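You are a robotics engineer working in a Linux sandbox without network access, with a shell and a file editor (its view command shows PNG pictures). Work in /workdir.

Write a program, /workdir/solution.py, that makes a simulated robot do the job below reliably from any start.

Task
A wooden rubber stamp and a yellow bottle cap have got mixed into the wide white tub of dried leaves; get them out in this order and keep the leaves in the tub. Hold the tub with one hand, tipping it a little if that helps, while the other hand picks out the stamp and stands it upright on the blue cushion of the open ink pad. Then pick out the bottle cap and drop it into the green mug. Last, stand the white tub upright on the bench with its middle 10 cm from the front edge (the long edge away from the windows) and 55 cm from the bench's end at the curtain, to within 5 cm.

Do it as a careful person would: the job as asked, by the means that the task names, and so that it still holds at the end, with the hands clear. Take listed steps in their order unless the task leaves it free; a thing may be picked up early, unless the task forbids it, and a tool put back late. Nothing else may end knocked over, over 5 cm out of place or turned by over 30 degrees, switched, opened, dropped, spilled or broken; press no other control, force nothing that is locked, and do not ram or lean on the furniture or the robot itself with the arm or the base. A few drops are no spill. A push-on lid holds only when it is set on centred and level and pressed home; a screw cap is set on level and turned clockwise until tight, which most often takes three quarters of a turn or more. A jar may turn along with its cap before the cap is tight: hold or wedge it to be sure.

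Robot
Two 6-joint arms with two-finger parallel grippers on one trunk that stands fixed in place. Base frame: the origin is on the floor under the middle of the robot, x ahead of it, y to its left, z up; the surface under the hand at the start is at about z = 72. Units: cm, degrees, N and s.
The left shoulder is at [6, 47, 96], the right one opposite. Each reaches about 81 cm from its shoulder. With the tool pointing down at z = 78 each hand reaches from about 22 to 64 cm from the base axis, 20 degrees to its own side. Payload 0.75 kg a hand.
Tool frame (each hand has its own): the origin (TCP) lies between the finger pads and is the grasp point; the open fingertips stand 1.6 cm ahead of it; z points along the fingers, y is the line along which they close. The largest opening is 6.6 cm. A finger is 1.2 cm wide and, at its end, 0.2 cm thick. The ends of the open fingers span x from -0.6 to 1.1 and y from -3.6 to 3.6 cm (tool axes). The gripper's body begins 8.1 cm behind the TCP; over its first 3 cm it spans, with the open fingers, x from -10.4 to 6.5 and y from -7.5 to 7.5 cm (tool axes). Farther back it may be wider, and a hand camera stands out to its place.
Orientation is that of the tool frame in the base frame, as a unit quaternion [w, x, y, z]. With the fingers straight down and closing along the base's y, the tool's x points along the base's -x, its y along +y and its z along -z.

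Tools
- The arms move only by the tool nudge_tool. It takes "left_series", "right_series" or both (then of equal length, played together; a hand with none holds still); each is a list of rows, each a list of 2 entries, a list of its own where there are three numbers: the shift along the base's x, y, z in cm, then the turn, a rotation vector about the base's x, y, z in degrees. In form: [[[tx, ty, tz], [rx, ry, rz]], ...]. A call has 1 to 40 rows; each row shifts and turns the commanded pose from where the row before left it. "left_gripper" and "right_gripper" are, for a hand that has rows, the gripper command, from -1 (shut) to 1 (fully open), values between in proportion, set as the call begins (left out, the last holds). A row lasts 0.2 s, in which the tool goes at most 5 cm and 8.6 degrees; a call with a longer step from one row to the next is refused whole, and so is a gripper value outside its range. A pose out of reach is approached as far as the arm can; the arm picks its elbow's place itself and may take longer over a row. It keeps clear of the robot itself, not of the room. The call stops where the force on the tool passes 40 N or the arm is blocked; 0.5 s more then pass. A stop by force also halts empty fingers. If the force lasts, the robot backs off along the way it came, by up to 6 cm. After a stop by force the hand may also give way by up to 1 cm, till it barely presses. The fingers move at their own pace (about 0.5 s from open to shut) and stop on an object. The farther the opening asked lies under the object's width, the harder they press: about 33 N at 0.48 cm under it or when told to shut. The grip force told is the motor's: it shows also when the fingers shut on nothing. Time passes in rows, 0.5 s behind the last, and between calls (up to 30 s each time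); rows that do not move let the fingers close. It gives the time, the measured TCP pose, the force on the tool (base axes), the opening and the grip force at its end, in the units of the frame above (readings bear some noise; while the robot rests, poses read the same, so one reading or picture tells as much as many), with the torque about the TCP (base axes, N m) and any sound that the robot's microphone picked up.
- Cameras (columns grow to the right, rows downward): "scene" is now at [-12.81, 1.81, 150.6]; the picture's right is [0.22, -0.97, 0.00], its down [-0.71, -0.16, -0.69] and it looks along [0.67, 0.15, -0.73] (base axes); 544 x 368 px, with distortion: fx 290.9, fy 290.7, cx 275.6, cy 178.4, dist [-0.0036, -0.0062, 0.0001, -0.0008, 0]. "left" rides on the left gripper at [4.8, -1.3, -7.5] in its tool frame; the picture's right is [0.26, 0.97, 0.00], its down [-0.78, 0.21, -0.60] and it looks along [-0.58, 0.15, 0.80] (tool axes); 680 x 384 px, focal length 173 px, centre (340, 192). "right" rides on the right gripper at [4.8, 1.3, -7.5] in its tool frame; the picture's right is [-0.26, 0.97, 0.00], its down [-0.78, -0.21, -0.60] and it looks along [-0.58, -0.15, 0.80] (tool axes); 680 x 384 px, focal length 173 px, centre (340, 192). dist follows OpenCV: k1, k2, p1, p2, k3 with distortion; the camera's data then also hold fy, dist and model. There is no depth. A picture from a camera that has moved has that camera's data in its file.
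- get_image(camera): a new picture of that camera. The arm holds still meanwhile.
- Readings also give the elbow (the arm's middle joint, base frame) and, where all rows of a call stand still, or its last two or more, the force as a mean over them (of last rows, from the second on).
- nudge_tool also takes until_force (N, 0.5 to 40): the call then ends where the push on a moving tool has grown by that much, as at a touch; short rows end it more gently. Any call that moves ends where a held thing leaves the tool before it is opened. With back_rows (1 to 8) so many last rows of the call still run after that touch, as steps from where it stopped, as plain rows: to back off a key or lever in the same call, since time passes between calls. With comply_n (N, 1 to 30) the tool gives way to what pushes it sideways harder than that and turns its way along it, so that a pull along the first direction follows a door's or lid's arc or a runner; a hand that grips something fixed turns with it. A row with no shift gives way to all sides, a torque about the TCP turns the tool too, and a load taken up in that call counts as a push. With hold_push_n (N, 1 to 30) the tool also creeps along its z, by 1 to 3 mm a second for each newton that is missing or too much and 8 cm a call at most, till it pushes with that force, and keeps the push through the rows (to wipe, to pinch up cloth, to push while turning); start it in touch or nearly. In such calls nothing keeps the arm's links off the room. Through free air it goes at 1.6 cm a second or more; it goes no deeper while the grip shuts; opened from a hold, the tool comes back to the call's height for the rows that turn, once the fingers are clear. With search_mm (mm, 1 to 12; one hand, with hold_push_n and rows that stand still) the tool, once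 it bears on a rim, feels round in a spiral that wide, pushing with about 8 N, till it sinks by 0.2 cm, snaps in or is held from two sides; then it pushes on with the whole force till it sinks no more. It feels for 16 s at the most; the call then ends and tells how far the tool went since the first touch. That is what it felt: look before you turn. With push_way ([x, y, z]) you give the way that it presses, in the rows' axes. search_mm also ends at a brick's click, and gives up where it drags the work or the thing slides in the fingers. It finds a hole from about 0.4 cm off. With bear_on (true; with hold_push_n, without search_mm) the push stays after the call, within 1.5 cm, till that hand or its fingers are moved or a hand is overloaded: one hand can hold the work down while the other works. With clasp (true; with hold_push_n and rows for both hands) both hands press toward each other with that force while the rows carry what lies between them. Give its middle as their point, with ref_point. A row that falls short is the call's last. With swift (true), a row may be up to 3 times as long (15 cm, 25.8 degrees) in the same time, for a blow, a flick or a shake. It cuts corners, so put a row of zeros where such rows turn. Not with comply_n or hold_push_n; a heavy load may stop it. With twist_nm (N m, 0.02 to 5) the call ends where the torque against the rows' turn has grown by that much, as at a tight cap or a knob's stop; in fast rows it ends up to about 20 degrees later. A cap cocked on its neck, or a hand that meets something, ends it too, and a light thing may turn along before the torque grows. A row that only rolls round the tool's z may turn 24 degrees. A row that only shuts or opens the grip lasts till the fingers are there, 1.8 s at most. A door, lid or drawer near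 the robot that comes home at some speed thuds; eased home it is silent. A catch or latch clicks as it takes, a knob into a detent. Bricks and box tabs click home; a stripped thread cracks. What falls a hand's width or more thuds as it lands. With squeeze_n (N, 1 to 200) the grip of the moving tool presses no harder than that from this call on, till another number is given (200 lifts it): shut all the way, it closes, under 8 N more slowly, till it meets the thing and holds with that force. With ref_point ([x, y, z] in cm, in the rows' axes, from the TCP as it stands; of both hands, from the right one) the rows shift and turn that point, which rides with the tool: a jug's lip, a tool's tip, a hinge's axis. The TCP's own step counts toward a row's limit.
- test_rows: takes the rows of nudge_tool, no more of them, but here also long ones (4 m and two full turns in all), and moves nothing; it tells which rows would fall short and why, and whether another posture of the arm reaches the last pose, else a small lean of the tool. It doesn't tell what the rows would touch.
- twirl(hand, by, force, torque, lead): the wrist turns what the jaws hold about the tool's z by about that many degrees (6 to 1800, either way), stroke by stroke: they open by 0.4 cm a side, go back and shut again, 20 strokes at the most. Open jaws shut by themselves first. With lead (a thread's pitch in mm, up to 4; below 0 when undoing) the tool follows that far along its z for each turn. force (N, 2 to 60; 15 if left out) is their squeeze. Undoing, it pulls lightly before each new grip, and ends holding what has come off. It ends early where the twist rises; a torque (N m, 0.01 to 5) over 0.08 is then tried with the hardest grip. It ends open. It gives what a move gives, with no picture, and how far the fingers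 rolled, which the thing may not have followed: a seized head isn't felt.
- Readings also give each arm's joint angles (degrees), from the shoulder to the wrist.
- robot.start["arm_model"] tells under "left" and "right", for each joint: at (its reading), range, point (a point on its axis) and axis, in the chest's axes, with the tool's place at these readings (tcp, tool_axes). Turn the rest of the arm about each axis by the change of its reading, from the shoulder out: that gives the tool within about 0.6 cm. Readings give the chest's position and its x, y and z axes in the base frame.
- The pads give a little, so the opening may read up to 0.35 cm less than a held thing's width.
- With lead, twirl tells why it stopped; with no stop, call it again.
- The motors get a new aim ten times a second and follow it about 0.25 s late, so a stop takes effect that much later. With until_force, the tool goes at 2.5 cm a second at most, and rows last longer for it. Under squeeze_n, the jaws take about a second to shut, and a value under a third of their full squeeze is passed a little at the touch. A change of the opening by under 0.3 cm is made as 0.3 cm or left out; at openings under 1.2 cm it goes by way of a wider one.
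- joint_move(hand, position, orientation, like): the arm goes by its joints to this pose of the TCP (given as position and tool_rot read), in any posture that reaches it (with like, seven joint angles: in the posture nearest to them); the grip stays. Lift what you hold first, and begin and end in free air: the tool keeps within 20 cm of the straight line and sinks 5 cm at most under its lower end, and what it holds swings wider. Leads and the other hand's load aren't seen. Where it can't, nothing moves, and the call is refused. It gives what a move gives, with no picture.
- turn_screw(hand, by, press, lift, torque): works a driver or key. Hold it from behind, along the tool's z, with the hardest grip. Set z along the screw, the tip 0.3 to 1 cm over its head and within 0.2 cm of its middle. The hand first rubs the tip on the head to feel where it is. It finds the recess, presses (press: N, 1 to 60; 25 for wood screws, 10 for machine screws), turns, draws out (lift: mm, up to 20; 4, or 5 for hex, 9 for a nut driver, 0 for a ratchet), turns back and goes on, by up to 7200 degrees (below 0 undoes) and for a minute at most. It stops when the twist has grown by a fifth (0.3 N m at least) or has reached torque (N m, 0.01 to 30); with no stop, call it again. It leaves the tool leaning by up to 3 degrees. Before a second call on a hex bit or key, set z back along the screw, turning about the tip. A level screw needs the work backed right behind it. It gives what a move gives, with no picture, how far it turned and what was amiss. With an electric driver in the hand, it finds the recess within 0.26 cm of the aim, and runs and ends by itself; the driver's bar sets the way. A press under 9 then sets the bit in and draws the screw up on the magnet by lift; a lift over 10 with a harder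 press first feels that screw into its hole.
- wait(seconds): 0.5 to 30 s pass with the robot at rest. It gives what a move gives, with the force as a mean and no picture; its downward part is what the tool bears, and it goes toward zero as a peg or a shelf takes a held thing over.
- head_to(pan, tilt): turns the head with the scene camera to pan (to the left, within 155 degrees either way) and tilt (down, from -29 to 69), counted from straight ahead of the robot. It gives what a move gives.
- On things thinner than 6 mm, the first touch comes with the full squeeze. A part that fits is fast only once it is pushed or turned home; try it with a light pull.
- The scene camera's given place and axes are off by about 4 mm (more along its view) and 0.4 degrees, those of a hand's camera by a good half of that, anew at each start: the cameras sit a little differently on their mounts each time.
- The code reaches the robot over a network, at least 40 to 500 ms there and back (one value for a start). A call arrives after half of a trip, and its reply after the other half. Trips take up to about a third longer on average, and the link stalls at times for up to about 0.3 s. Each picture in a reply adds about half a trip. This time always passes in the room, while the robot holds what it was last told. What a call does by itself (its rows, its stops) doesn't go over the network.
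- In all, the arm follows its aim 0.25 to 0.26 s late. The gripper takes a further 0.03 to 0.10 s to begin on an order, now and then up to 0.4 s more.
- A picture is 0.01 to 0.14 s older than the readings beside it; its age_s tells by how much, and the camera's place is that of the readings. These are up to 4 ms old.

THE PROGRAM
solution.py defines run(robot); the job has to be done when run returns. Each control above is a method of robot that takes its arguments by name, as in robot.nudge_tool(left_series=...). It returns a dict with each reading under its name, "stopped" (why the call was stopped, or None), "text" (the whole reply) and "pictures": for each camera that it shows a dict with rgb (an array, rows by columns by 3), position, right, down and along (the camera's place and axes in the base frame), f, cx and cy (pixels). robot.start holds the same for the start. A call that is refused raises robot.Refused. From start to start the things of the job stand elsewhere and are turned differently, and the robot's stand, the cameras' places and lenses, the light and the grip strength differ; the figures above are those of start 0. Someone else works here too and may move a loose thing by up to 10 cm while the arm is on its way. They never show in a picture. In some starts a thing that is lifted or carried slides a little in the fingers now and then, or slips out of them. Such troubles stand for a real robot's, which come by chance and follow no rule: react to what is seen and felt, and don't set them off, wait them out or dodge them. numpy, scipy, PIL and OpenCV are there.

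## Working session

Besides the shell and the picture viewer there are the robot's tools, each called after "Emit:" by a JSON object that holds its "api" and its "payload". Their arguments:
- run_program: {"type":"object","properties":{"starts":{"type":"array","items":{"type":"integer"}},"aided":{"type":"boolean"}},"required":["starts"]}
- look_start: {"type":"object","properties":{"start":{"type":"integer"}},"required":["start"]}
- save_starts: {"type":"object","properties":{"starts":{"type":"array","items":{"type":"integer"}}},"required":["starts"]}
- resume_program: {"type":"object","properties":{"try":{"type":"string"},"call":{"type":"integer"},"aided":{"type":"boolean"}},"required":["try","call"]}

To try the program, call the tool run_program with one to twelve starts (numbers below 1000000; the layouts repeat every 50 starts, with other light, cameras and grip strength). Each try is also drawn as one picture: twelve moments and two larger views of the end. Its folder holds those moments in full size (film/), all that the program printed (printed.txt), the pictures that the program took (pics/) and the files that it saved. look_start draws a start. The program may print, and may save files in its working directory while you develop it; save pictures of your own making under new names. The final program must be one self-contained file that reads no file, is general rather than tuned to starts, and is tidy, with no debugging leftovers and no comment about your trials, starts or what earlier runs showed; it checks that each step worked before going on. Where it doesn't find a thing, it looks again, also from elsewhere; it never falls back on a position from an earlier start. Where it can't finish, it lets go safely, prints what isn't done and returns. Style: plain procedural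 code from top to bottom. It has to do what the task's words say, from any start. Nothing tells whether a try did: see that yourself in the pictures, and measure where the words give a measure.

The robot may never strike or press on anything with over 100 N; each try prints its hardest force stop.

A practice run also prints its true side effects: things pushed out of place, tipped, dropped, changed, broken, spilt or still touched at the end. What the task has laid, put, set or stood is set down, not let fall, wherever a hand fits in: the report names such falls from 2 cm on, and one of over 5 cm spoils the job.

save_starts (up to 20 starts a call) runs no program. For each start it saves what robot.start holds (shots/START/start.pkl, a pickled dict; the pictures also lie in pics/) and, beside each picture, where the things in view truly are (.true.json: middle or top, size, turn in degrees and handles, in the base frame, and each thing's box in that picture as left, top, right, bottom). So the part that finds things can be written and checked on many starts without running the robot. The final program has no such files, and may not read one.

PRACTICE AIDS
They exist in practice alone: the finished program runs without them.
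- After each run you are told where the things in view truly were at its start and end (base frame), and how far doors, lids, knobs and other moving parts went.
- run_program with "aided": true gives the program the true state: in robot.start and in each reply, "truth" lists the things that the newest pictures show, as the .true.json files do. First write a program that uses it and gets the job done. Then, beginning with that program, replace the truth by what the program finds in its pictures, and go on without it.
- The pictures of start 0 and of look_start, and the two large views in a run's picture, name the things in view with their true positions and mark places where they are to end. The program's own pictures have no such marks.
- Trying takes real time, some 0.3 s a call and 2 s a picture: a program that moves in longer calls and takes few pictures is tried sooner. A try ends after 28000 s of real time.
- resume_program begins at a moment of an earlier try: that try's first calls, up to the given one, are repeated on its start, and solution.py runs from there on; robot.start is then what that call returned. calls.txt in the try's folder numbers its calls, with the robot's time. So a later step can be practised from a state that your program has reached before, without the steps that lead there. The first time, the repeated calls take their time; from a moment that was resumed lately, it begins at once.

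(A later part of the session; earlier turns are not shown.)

View /tmp/m.png

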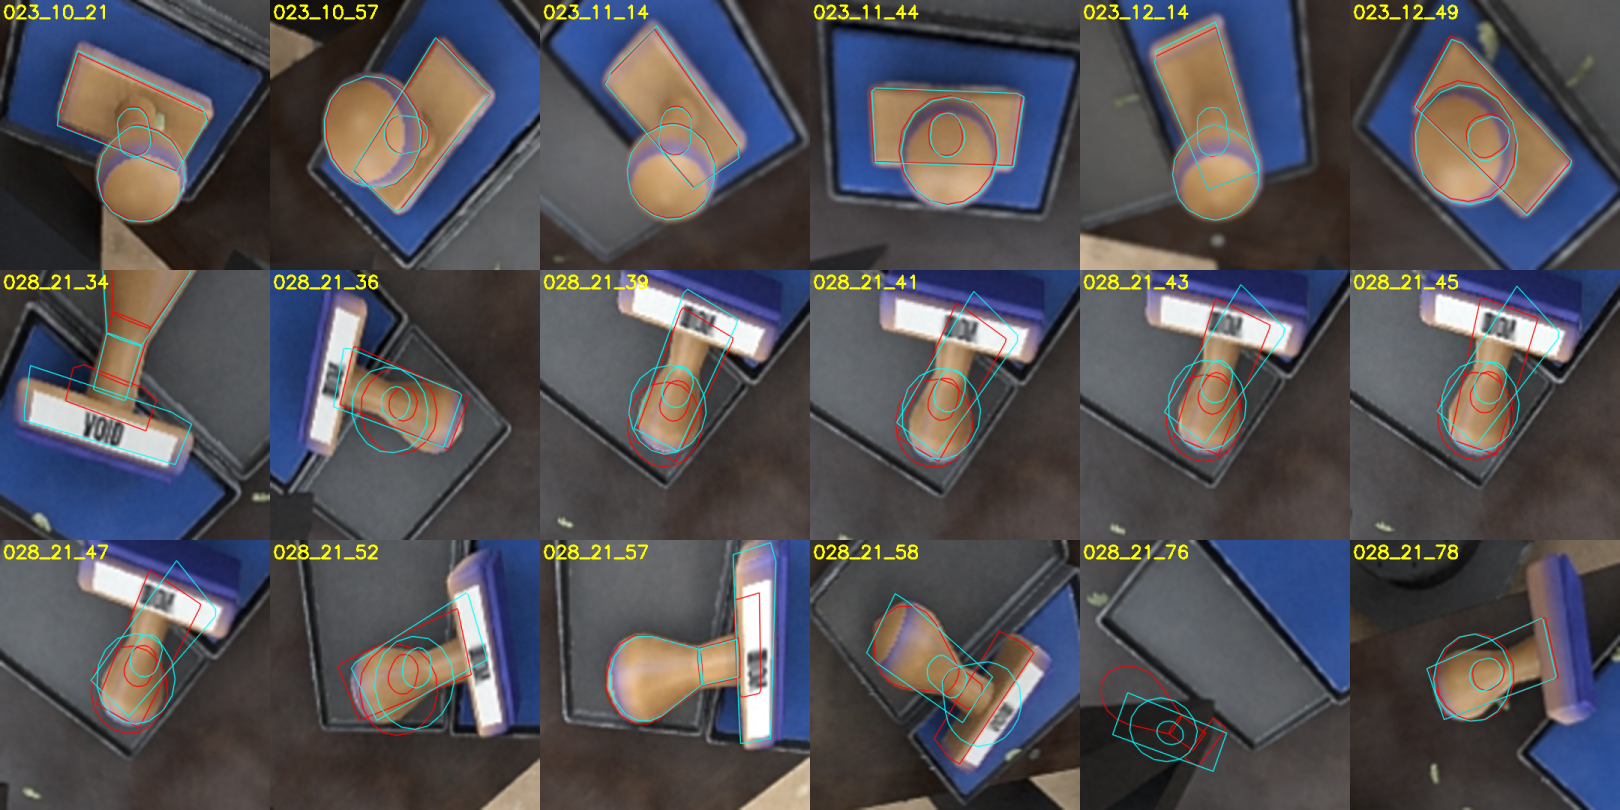

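```bash
cd /workdir && python build.py && wc -l src/*.py solution.py && cat src/10_geometry.py src/20_vision.py
```

```text
lines 1603
unused: []
   170 src/10_geometry.py
   271 src/20_vision.py
   368 src/30_planning.py
   148 src/40_motion.py
   288 src/50_looking.py
   312 src/60_task.py
    46 src/70_debug.py
  1603 solution.py
  3206 total
"""Get a rubber stamp and a bottle cap out of a tub of leaves, then stand the tub at its place.

Lengths are in cm and angles in degrees. A pose is a 4 x 4 matrix in the base frame, and most
geometry functions take whole arrays of poses. `job` holds the robot, its last readings and what
has been seen of the things so far.
"""
from types import SimpleNamespace

import cv2
import numpy as np
from scipy.optimize import least_squares
from scipy.spatial.transform import Rotation

# The robot. Joints: waist, shoulder, elbow, forearm roll, wrist pitch, wrist roll.
HANDS = ('left', 'right')
OTHER = {'left': 'right', 'right': 'left'}
SIDE = {'left': 1, 'right': -1}
SHOULDER = {'left': (6, 47, 96), 'right': (6, -47, 96)}
UPPER_ARM, FOREARM, WRIST_TO_TCP = 30.59, 30.0, 19.97
JOINT_FRICTION = np.array([0.2, 1.3, 0.55, 0.2, 0.2, 0.2])   # how far a joint trails its aim
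JOINT_DOUBT = np.array([0.7, 1.2, 1.5, 2.0, 2.5, 2.0])        # how far its reading may be off
FULL_OPENING, TIP = 6.6, 1.6
PLATFORM_FRONT, PLATFORM_TOP = 18.0, 83.3

# The things. Heights are counted from the bench top.
BENCH = 72.0
GOAL_FROM_FRONT, GOAL_FROM_END = 10.0, 55.0
TUB_RADIUS, TUB_HEIGHT, TUB_WALL, TUB_SLOPE = 5.9, 5.6, 0.5, 12.5
TUB_FLOOR, LEAF_LEVEL = 0.4, 1.5
MUG_RADIUS, MUG_HEIGHT = 3.9, 9.5
CUSHION_SIZE, CUSHION_HEIGHT = (10.15, 6.35), 1.4
KNOB_RADIUS, KNOB_HEIGHT = 1.6, 6.2
CAP_RADIUS, CAP_HEIGHT = 1.6, 1.3


class Unfinished(Exception):
    """A step could not be done, although it was tried again."""


# ---------------------------------------------------------------------------------- geometry

def over(x):
    return np.maximum(x, 0)


def norm(v):
    return np.sqrt((np.asarray(v) ** 2).sum(-1))


def wrap(angle, period=360):
    return (angle + period / 2) % period - period / 2


def azimuth(v):
    return np.degrees(np.arctan2(v[..., 1], v[..., 0]))


def shift(x, y, z):
    x, y, z = np.broadcast_arrays(x, y, z)
    pose = np.tile(np.eye(4), x.shape + (1, 1))
    pose[..., :3, 3] = np.stack([x, y, z], -1)
    return pose


def turn(axis, angle):
    angle = np.radians(angle)
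    i, j = {'x': (1, 2), 'y': (2, 0), 'z': (0, 1)}[axis]
    pose = np.tile(np.eye(4), np.shape(angle) + (1, 1))
    pose[..., i, i] = pose[..., j, j] = np.cos(angle)
    pose[..., j, i] = np.sin(angle)
    pose[..., i, j] = -np.sin(angle)
    return pose


def twist(x, y, z):
    return turn('z', z) @ turn('y', y) @ turn('x', x)


def place_of(pose):
    return pose[..., :3, 3]


def at(point):
    return shift(*np.moveaxis(np.asarray(point, float), -1, 0))


def yaw_of(pose):
    return azimuth(pose[..., :3, 0])


def tilt_of(pose):
    return np.degrees(np.arccos(np.clip(pose[..., 2, 2], -1, 1)))


def apply(pose, points):
    return points @ np.swapaxes(pose[..., :3, :3], -1, -2) + pose[..., None, :3, 3]


def inverse(pose):
    return np.linalg.inv(pose)


def rotation_between(a, b):
    """The rotation vector, about the base's axes, that turns pose a into pose b."""
    turned = b[..., :3, :3] @ np.swapaxes(a[..., :3, :3], -1, -2)
    return Rotation.from_matrix(turned).as_rotvec(degrees=True)


def blend(a, b, shares):
    """Poses on the straight way from a to b."""
    poses = at(place_of(a) + np.outer(shares, place_of(b) - place_of(a)))
    turns = Rotation.from_rotvec(np.outer(shares, rotation_between(a, b)), degrees=True)
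    poses[:, :3, :3] = turns.as_matrix() @ a[:3, :3]
    return poses


def pointing(heading, tilt, roll=0):
    """A tool tilted from straight down toward a heading; unrolled, its camera is underneath."""
    return turn('z', heading) @ turn('y', 180 - tilt) @ turn('z', roll)


def tool_pose(hand, joints):
    q = np.moveaxis(joints, -1, 0)
    return (at(SHOULDER[hand]) @ turn('z', q[0]) @ turn('y', q[1]) @ shift(0, 0, UPPER_ARM)
            @ turn('y', q[2]) @ shift(0, 0, FOREARM)
            @ turn('z', q[3]) @ turn('y', q[4]) @ turn('z', q[5]) @ shift(0, 0, WRIST_TO_TCP))


def wrist_of(hand, pose):
    """The wrist's place as seen from the shoulder."""
    return place_of(pose) - WRIST_TO_TCP * pose[..., :3, 2] - SHOULDER[hand]


def joints_for(hand, pose):
    wrist = wrist_of(hand, pose)
    reach = np.clip(norm(wrist), 5, UPPER_ARM + FOREARM - 0.01)
    line = np.degrees(np.arccos(wrist[..., 2] / norm(wrist)))
    excess = UPPER_ARM ** 2 - FOREARM ** 2
    above = np.degrees(np.arccos((reach ** 2 + excess) / (2 * UPPER_ARM * reach)))
    below = np.degrees(np.arccos((reach ** 2 - excess) / (2 * FOREARM * reach)))
    rest = turn('y', -line - below) @ turn('z', -azimuth(wrist)) @ pose
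    return np.stack([azimuth(wrist), line - above, above + below, azimuth(rest[..., :3, 2]),
                     tilt_of(rest), 180 - azimuth(rest[..., 2, :3]) % 360], -1)


def minimise(cost, low, high, samples=1200, rounds=14):
    """Random search in a box that closes in on its best finds; gives the best and its cost."""
    rng = np.random.default_rng(0)
    low, high = np.array(low, float), np.array(high, float)
    tried = rng.uniform(low, high, (samples, len(low)))
    costs = cost(*tried.T)
    for k in range(rounds):
        best = np.argsort(costs)[:max(6, int(samples / 20 * 0.78 ** k))]
        noise = rng.normal(size=(samples // 6, len(low))) * (high - low) * 0.1 * 0.78 ** k
        fresh = np.clip(tried[rng.choice(best, len(noise))] + noise, low, high)
        tried, costs = np.vstack([tried[best], fresh]), np.r_[costs[best], cost(*fresh.T)]
    return tried[costs.argmin()], costs.min()


def circle(radius, z=0.0, count=16):
    angles = np.linspace(0, 2 * np.pi, count, endpoint=False)
    return np.column_stack([radius * np.cos(angles), radius * np.sin(angles), np.full(count, z)])


def box_edges(low, high, spacing=100):
    """Points along the edges of a box."""
    lines = [np.linspace(a, b, int(np.ceil((b - a) / spacing)) + 1) for a, b in zip(low, high)]
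    grid = np.stack(np.meshgrid(*lines), -1).reshape(-1, 3)
    return grid[((grid == low) | (grid == high)).sum(1) >= 2]


# ------------------------------------------------------------------------------------ vision

def ring_outline(radius):
    return circle(radius, count=72), circle(1, count=72)


def rectangle_outline(length, width):
    along = np.linspace(-0.44, 0.44, 18)
    points, normals = [], []
    for sign in (1, -1):
        points += [(a * length, sign * width / 2, 0) for a in along]
        points += [(sign * length / 2, a * width, 0) for a in along]
        normals += [(0, sign, 0)] * len(along) + [(sign, 0, 0)] * len(along)
    return np.array(points), np.array(normals, float)


def ramp(x, zero, one):
    return np.clip((x - zero) / (one - zero), 0, 1)


def colour_map(rgb, colour):
    """How much each pixel has of a colour, from 0 to 1."""
    r, g, b = np.moveaxis(rgb.astype(np.float32), -1, 0)
    if colour == 'white':
        return np.minimum(np.minimum(r, g), b) / 255
    if colour == 'blue':
        return over(b - np.maximum(1.1 * r, g)) / 150
    if colour == 'green':
        return ramp((g - np.maximum(r, b)) / (g + 20), 0.08, 0.22)
    hue, strength = 60 * (g - b) / np.maximum(r - b, 1), (r - b) / (r + 25)
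    if colour == 'yellow':
        return ramp(hue, 35, 41) * ramp(hue, 64, 58) * ramp(strength, 0.32, 0.44) * ramp(r, 50, 80)
    if colour == 'shaded yellow':
        return ramp(hue, 28, 34) * ramp(hue, 56, 50) * ramp(strength, 0.3, 0.42)
    return ramp(hue, 8, 15) * ramp(hue, 42, 36) * ramp(strength, 0.14, 0.25) * ramp(r, 55, 85)


# Things that are found by a level outline: its colour, its shape and its height.
OUTLINES = {'tub': ('white', ring_outline(TUB_RADIUS), TUB_HEIGHT),
            'mug': ('white', ring_outline(MUG_RADIUS), MUG_HEIGHT),
            'pad': ('blue', rectangle_outline(*CUSHION_SIZE), CUSHION_HEIGHT)}

# Things that are found by their silhouette, as convex parts. The stamp's origin is the middle of
# its knob, with x along the block; the mug's is the middle of its rim, with x toward the handle.
STAMP_PARTS = [box_edges((-3, -1.3, -5.6), (3, 1.3, -4.2)),
               np.vstack([circle(0.65, -4.2), circle(0.65, -2.6)]),
               np.vstack([circle(0.65, -2.6)] + [circle(np.sqrt(KNOB_RADIUS ** 2 - z * z), z)
                                                 for z in (-0.6, 0, 0.6, 1.1, 1.5)])]
CAP_PARTS = [np.vstack([circle(CAP_RADIUS - 0.05, z * CAP_HEIGHT) for z in (-0.5, 0.5)])]
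SOLIDS = {'stamp': ('wood', STAMP_PARTS), 'cap': ('yellow', CAP_PARTS)}
LEAST_SHARE = {'stamp': 0.3, 'cap': 0.06}   # of its silhouette, that has to show among the leaves
MUG_BODY = np.vstack([circle(MUG_RADIUS + 0.5, z) for z in (-MUG_HEIGHT, 0)])
MUG_HANDLE = np.array([(4.4 + 2.9 * np.cos(a), 0, 2.8 * np.sin(a) - 4.2)
                       for a in np.linspace(-1.4, 1.4, 15)])


def view_of(picture, correction=np.eye(4)):
    camera = at(picture['position'])
    camera[:3, :3] = np.column_stack([picture['right'], picture['down'], picture['along']])
    return SimpleNamespace(rgb=np.asarray(picture['rgb']), camera=correction @ camera,
                           focal=np.array([picture['f'], picture.get('fy', picture['f'])]),
                           centre=np.array([picture['cx'], picture['cy']]),
                           dist=picture.get('dist', (0, 0)), fingers=[], found=None, moved=np.inf)


def project(view, points):
    local = (points - place_of(view.camera)) @ view.camera[:3, :3]
    flat = local[..., :2] / np.maximum(local[..., 2:], 0.1)
    square = np.minimum((flat ** 2).sum(-1, keepdims=True), 2)
    return flat * (1 + view.dist[0] * square + view.dist[1] * square ** 2) * view.focal + view.centre


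def sample(image, pixels, outside=np.nan):
    """The image's values between its pixels."""
    flat = pixels.reshape(-1, 2).astype(np.float32)
    grid = np.resize(flat, (len(flat) // 1000 + 1, 1000, 2))
    values = cv2.remap(image, grid, None, cv2.INTER_LINEAR, borderValue=outside)
    return values.ravel()[:len(flat)].reshape(pixels.shape[:-1])


def search_outline(view, image, outline, around, span, heights, yaws):
    """The level poses near a point at which an outline has the best contrast, the best first."""
    points, normals = outline[0][::2], outline[1][::2]
    xs, ys = (np.arange(-s, s + 0.01, 0.3) for s in np.broadcast_to(span, 2))
    grid = np.stack(np.meshgrid(xs, ys, heights), -1).reshape(-1, 3) + around
    best, best_yaw = np.zeros(len(grid)), np.zeros(len(grid))
    for yaw in yaws:
        inner, outer = (sample(image, project(view, grid[:, None] + apply(turn('z', yaw), ring)))
                        for ring in (points - 0.25 * normals, points + 0.55 * normals))
        score = np.sqrt(np.clip(np.nan_to_num(inner - outer), 0, 0.4)).mean(1)
        best_yaw[score > best] = yaw
        best = np.maximum(best, score)
    found = []
    for _ in range(3):
        k = best.argmax()
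        found.append(at(grid[k]) @ turn('z', best_yaw[k]))
        best[norm(grid[:, :2] - grid[k, :2]) < 1.5] = 0
    return found


def refine_outline(view, image, outline, pose, doubt):
    """Fit an outline to the edges near it; gives its pose and the share of it that was seen.

    `doubt` tells how far its height and its tilt may be off.
    """
    points, normals = outline
    scale = view.focal[0] / norm(place_of(pose) - place_of(view.camera))
    change, doubts = np.zeros(6), np.array([5, 5, doubt[0], doubt[1], doubt[1], 20])

    def moved(change):
        return at(place_of(pose) + change[:3]) @ twist(*change[3:]) @ turn('z', yaw_of(pose))

    for reach in (0.6, 0.35, 0.2):
        pixels = project(view, apply(moved(change), points))
        along = project(view, apply(moved(change), points + 0.1 * normals @ turn('z', 90)[:3, :3]))
        across = (along - pixels)[:, ::-1] * (1, -1) / (norm(along - pixels)[:, None] + 1e-9)
        across *= np.sign(((pixels - pixels.mean(0)) * across).sum())
        steps = np.linspace(-1, 1, 41) * max(reach * scale, 1.5)
        probes = pixels[:, None] + steps[:, None] * across[:, None]
        drop = np.nan_to_num(sample(image, probes - 0.8 * across[:, None])
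                             - sample(image, probes + 0.8 * across[:, None]))
        best = drop.argmax(1)
        good = (drop.max(1) > 0.06) & (best > 0) & (best < len(steps) - 1)
        edges = probes[np.arange(len(points)), best]

        def misses(change):
            off = ((project(view, apply(moved(change), points)) - edges) * across).sum(1)
            return np.r_[off[good] / 0.4, change / doubts]

        fit = least_squares(misses, change, bounds=(-2 * doubts, 2 * doubts), loss='cauchy', max_nfev=30)
        change = fit.x
    return moved(change), (abs(fit.fun[:-6]) < 2).sum() / len(points)


def silhouette(view, parts):
    """The mask of convex parts whose corners are given as pixels."""
    mask = np.zeros(view.image.shape, np.uint8)
    for corners in parts:
        cv2.fillConvexPoly(mask, cv2.convexHull(np.int32(np.clip(corners, -999, 999) * 16)), 1, shift=4)
    return mask


def close_up(view, target, radius, colour):
    """A colour map as a camera in the same place would show it, looking straight at a target.

    What lies outside the picture or behind the hand's own fingers is left open, as NaN, and so is
    white among wood, which may be the stamp's label.
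    """
    eye = place_of(view.camera)
    line = target - eye
    camera = at(eye) @ turn('z', azimuth(line)) @ turn('y', np.degrees(np.arccos(line[2] / norm(line))))
    size = int(14 * radius)
    focal = size / 2 * norm(line) / radius
    pixels = np.stack(np.meshgrid(np.arange(size), np.arange(size)), -1) - size / 2
    rays = apply(camera, np.dstack([pixels, np.full((size, size), focal)]).reshape(-1, 3))
    image, white = (sample(colour_map(view.rgb, c), project(view, rays)).reshape(size, size)
                    for c in (colour, 'white'))
    near = SimpleNamespace(image=image, camera=camera, focal=focal, centre=size / 2, dist=(0, 0))
    hidden = silhouette(near, [project(near, apply(view.camera, finger)) for finger in view.fingers])
    image[((hidden > 0) | (white > 0.55) & (colour == 'wood')) & (image < 0.4)] = np.nan
    return near


def fit_solid(views, name, pose_for, spans, samples=900, prior=0, in_leaves=False):
    """Fit the stamp's or the cap's silhouette; `pose_for` takes values within plus or minus `spans`.

    Leaves hide what lies under their level and may cover some of the rest, so that among them
    other colours count little against a fit.
    Gives the pose, a score, and whether enough of the silhouette has the thing's colour.
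    """
    colour, parts = SOLIDS[name]
    spans = np.array(spans, float)
    middle = apply(pose_for(*0 * spans), np.vstack(parts)).mean(0)
    close_ups = [close_up(view, middle, spans[0] + 6, colour) for view in views]
    against, lowest = (0.12, BENCH + LEAF_LEVEL) if in_leaves else (0.6, 0)
    rewards = [np.nan_to_num(near.image - against * (1 - near.image)) for near in close_ups]

    def masks(near, poses):
        corners = [np.maximum(apply(poses, part), (-np.inf, -np.inf, lowest)) for part in parts]
        return (silhouette(near, each) for each in zip(*[project(near, part) for part in corners]))

    def cost(*values):
        values = np.array(values)
        poses = pose_for(*values * spans[:, None])
        scores = [[cv2.sumElems(reward * mask)[0] for mask in masks(near, poses)]
                  for near, reward in zip(close_ups, rewards)]
        return prior * (values ** 2).sum(0) - np.sum(scores, 0)

    best, price = minimise(cost, -np.ones(len(spans)), np.ones(len(spans)), samples)
    pose = pose_for(*best * spans)
    inside = np.concatenate([near.image[next(masks(near, pose[None])) > 0] for near in close_ups])
    known = np.isfinite(inside).sum()
    share = np.nansum(inside) / max(known, len(inside) / 2, 1)
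    return SimpleNamespace(pose=pose, share=share, score=-price,
                           good=share > (LEAST_SHARE[name] if in_leaves else 0.45))


def top_view(view, image, xs, ys, z):
    """An image laid onto a level plane: rows along x, columns along y."""
    grid = np.stack(np.meshgrid(xs, ys, [z], indexing='ij'), -1)[:, :, 0]
    return sample(image, project(view, grid))


def patches(view, colour, around, span, size, count=1):
    """The spots on a level plane near a point that have the most of a colour, each with how much."""
    xs, ys = (c + np.arange(-s, s, 0.25) for c, s in zip(around, np.broadcast_to(span, 2)))
    image = np.nan_to_num(top_view(view, colour_map(view.rgb, colour), xs, ys, around[2]))
    image = cv2.GaussianBlur(image, (0, 0), size / 0.25, borderType=cv2.BORDER_CONSTANT)
    found = []
    for _ in range(count):
        i, j = np.unravel_index(image.argmax(), image.shape)
        found.append((np.array([xs[i], ys[j], around[2]]), image[i, j]))
        image[np.hypot(xs[:, None] - xs[i], ys - ys[j]) < 6] = 0
    return found


def find_outline(view, name, around, span, by_hand):
    """The pose of the tub's rim, the mug's rim or the cushion near a point, and how sure that is.

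    Sure is the share of the outline that was seen, less a little where it lies away from the point.
    """
    colour, outline, height = OUTLINES[name]
    around = middle = np.r_[around[:2], BENCH + height]
    if name == 'pad' and np.max(span) > 4:
        middle, span = patches(view, 'blue', around, span, 2.5)[0][0], 4
    if name == 'mug' and np.max(span) > 6:
        spot, amount = patches(view, 'green', around - (0, 0, 6), np.add(span, 3), 2.5)[0]
        if amount < 0.1:
            return at(around), 0
        middle, span = spot + (0, 0, 6), 6
    image = colour_map(view.rgb, colour)
    starts = search_outline(view, image, outline, middle, span, (-1, 0, 1) if by_hand else (0,),
                            np.arange(0, 180, 10) if name == 'pad' else (0,))
    doubt = (0.05, 0.3) if not by_hand else (0.6, 2) if name == 'pad' else (2, 4)
    fits = [refine_outline(view, image, outline, pose, doubt) for pose in starts]
    return max([(pose, share - 0.07 * min(norm(place_of(pose) - around), 2.5)) for pose, share in fits],
               key=lambda fit: fit[1])


def with_lid(view, pad):
    """The cushion's pose, turned so that the edges of the pad's open lid lie on its +y side."""
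    points, normals = rectangle_outline(11, 7.2)
    free = normals[:, 1] >= 0
    probes = (points + (0, 7.2, -0.8))[free] + np.linspace(-0.9, 0.9, 7)[:, None, None] * normals[free]
    image = colour_map(view.rgb, 'white')
    return max([pad, pad @ turn('z', 180)], key=lambda pose: np.percentile(np.nan_to_num(
        np.ptp(sample(image, project(view, apply(pose, probes))), axis=0)), 35))


def with_handle(view, mug):
    """The mug's pose, turned so that the green beside its body lies on its +x side."""
    green = close_up(view, place_of(mug) - (0, 0, 4), 10, 'green')
    body = silhouette(green, [project(green, apply(mug, MUG_BODY))])
    beside = cv2.GaussianBlur(np.nan_to_num(green.image) * (1 - body), (0, 0), 2)
    poses = mug @ turn('z', np.arange(0, 360, 6))
    return poses[np.nansum(sample(beside, project(green, apply(poses, MUG_HANDLE))), 1).argmax()]


def first_step(profiles, places):
    """Where profiles that run from the dark bench outward turn bright, and how many agree on it."""
    inside = np.stack([profiles[:, k:k - 14] for k in range(6)]).max(0)
    outside = np.stack([profiles[:, k:k - 14] for k in range(8, 14)]).min(0)
    edges = (outside > 1.45 * inside + 15) & (outside > 90)
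    found = places[7 + edges.argmax(1)][edges.any(1)]
    if not len(found):
        return None, 0
    agree = abs(found[:, None] - found) < 0.8
    group = agree[agree.sum(1).argmax()]
    return np.median(found[group]), group.sum()
```

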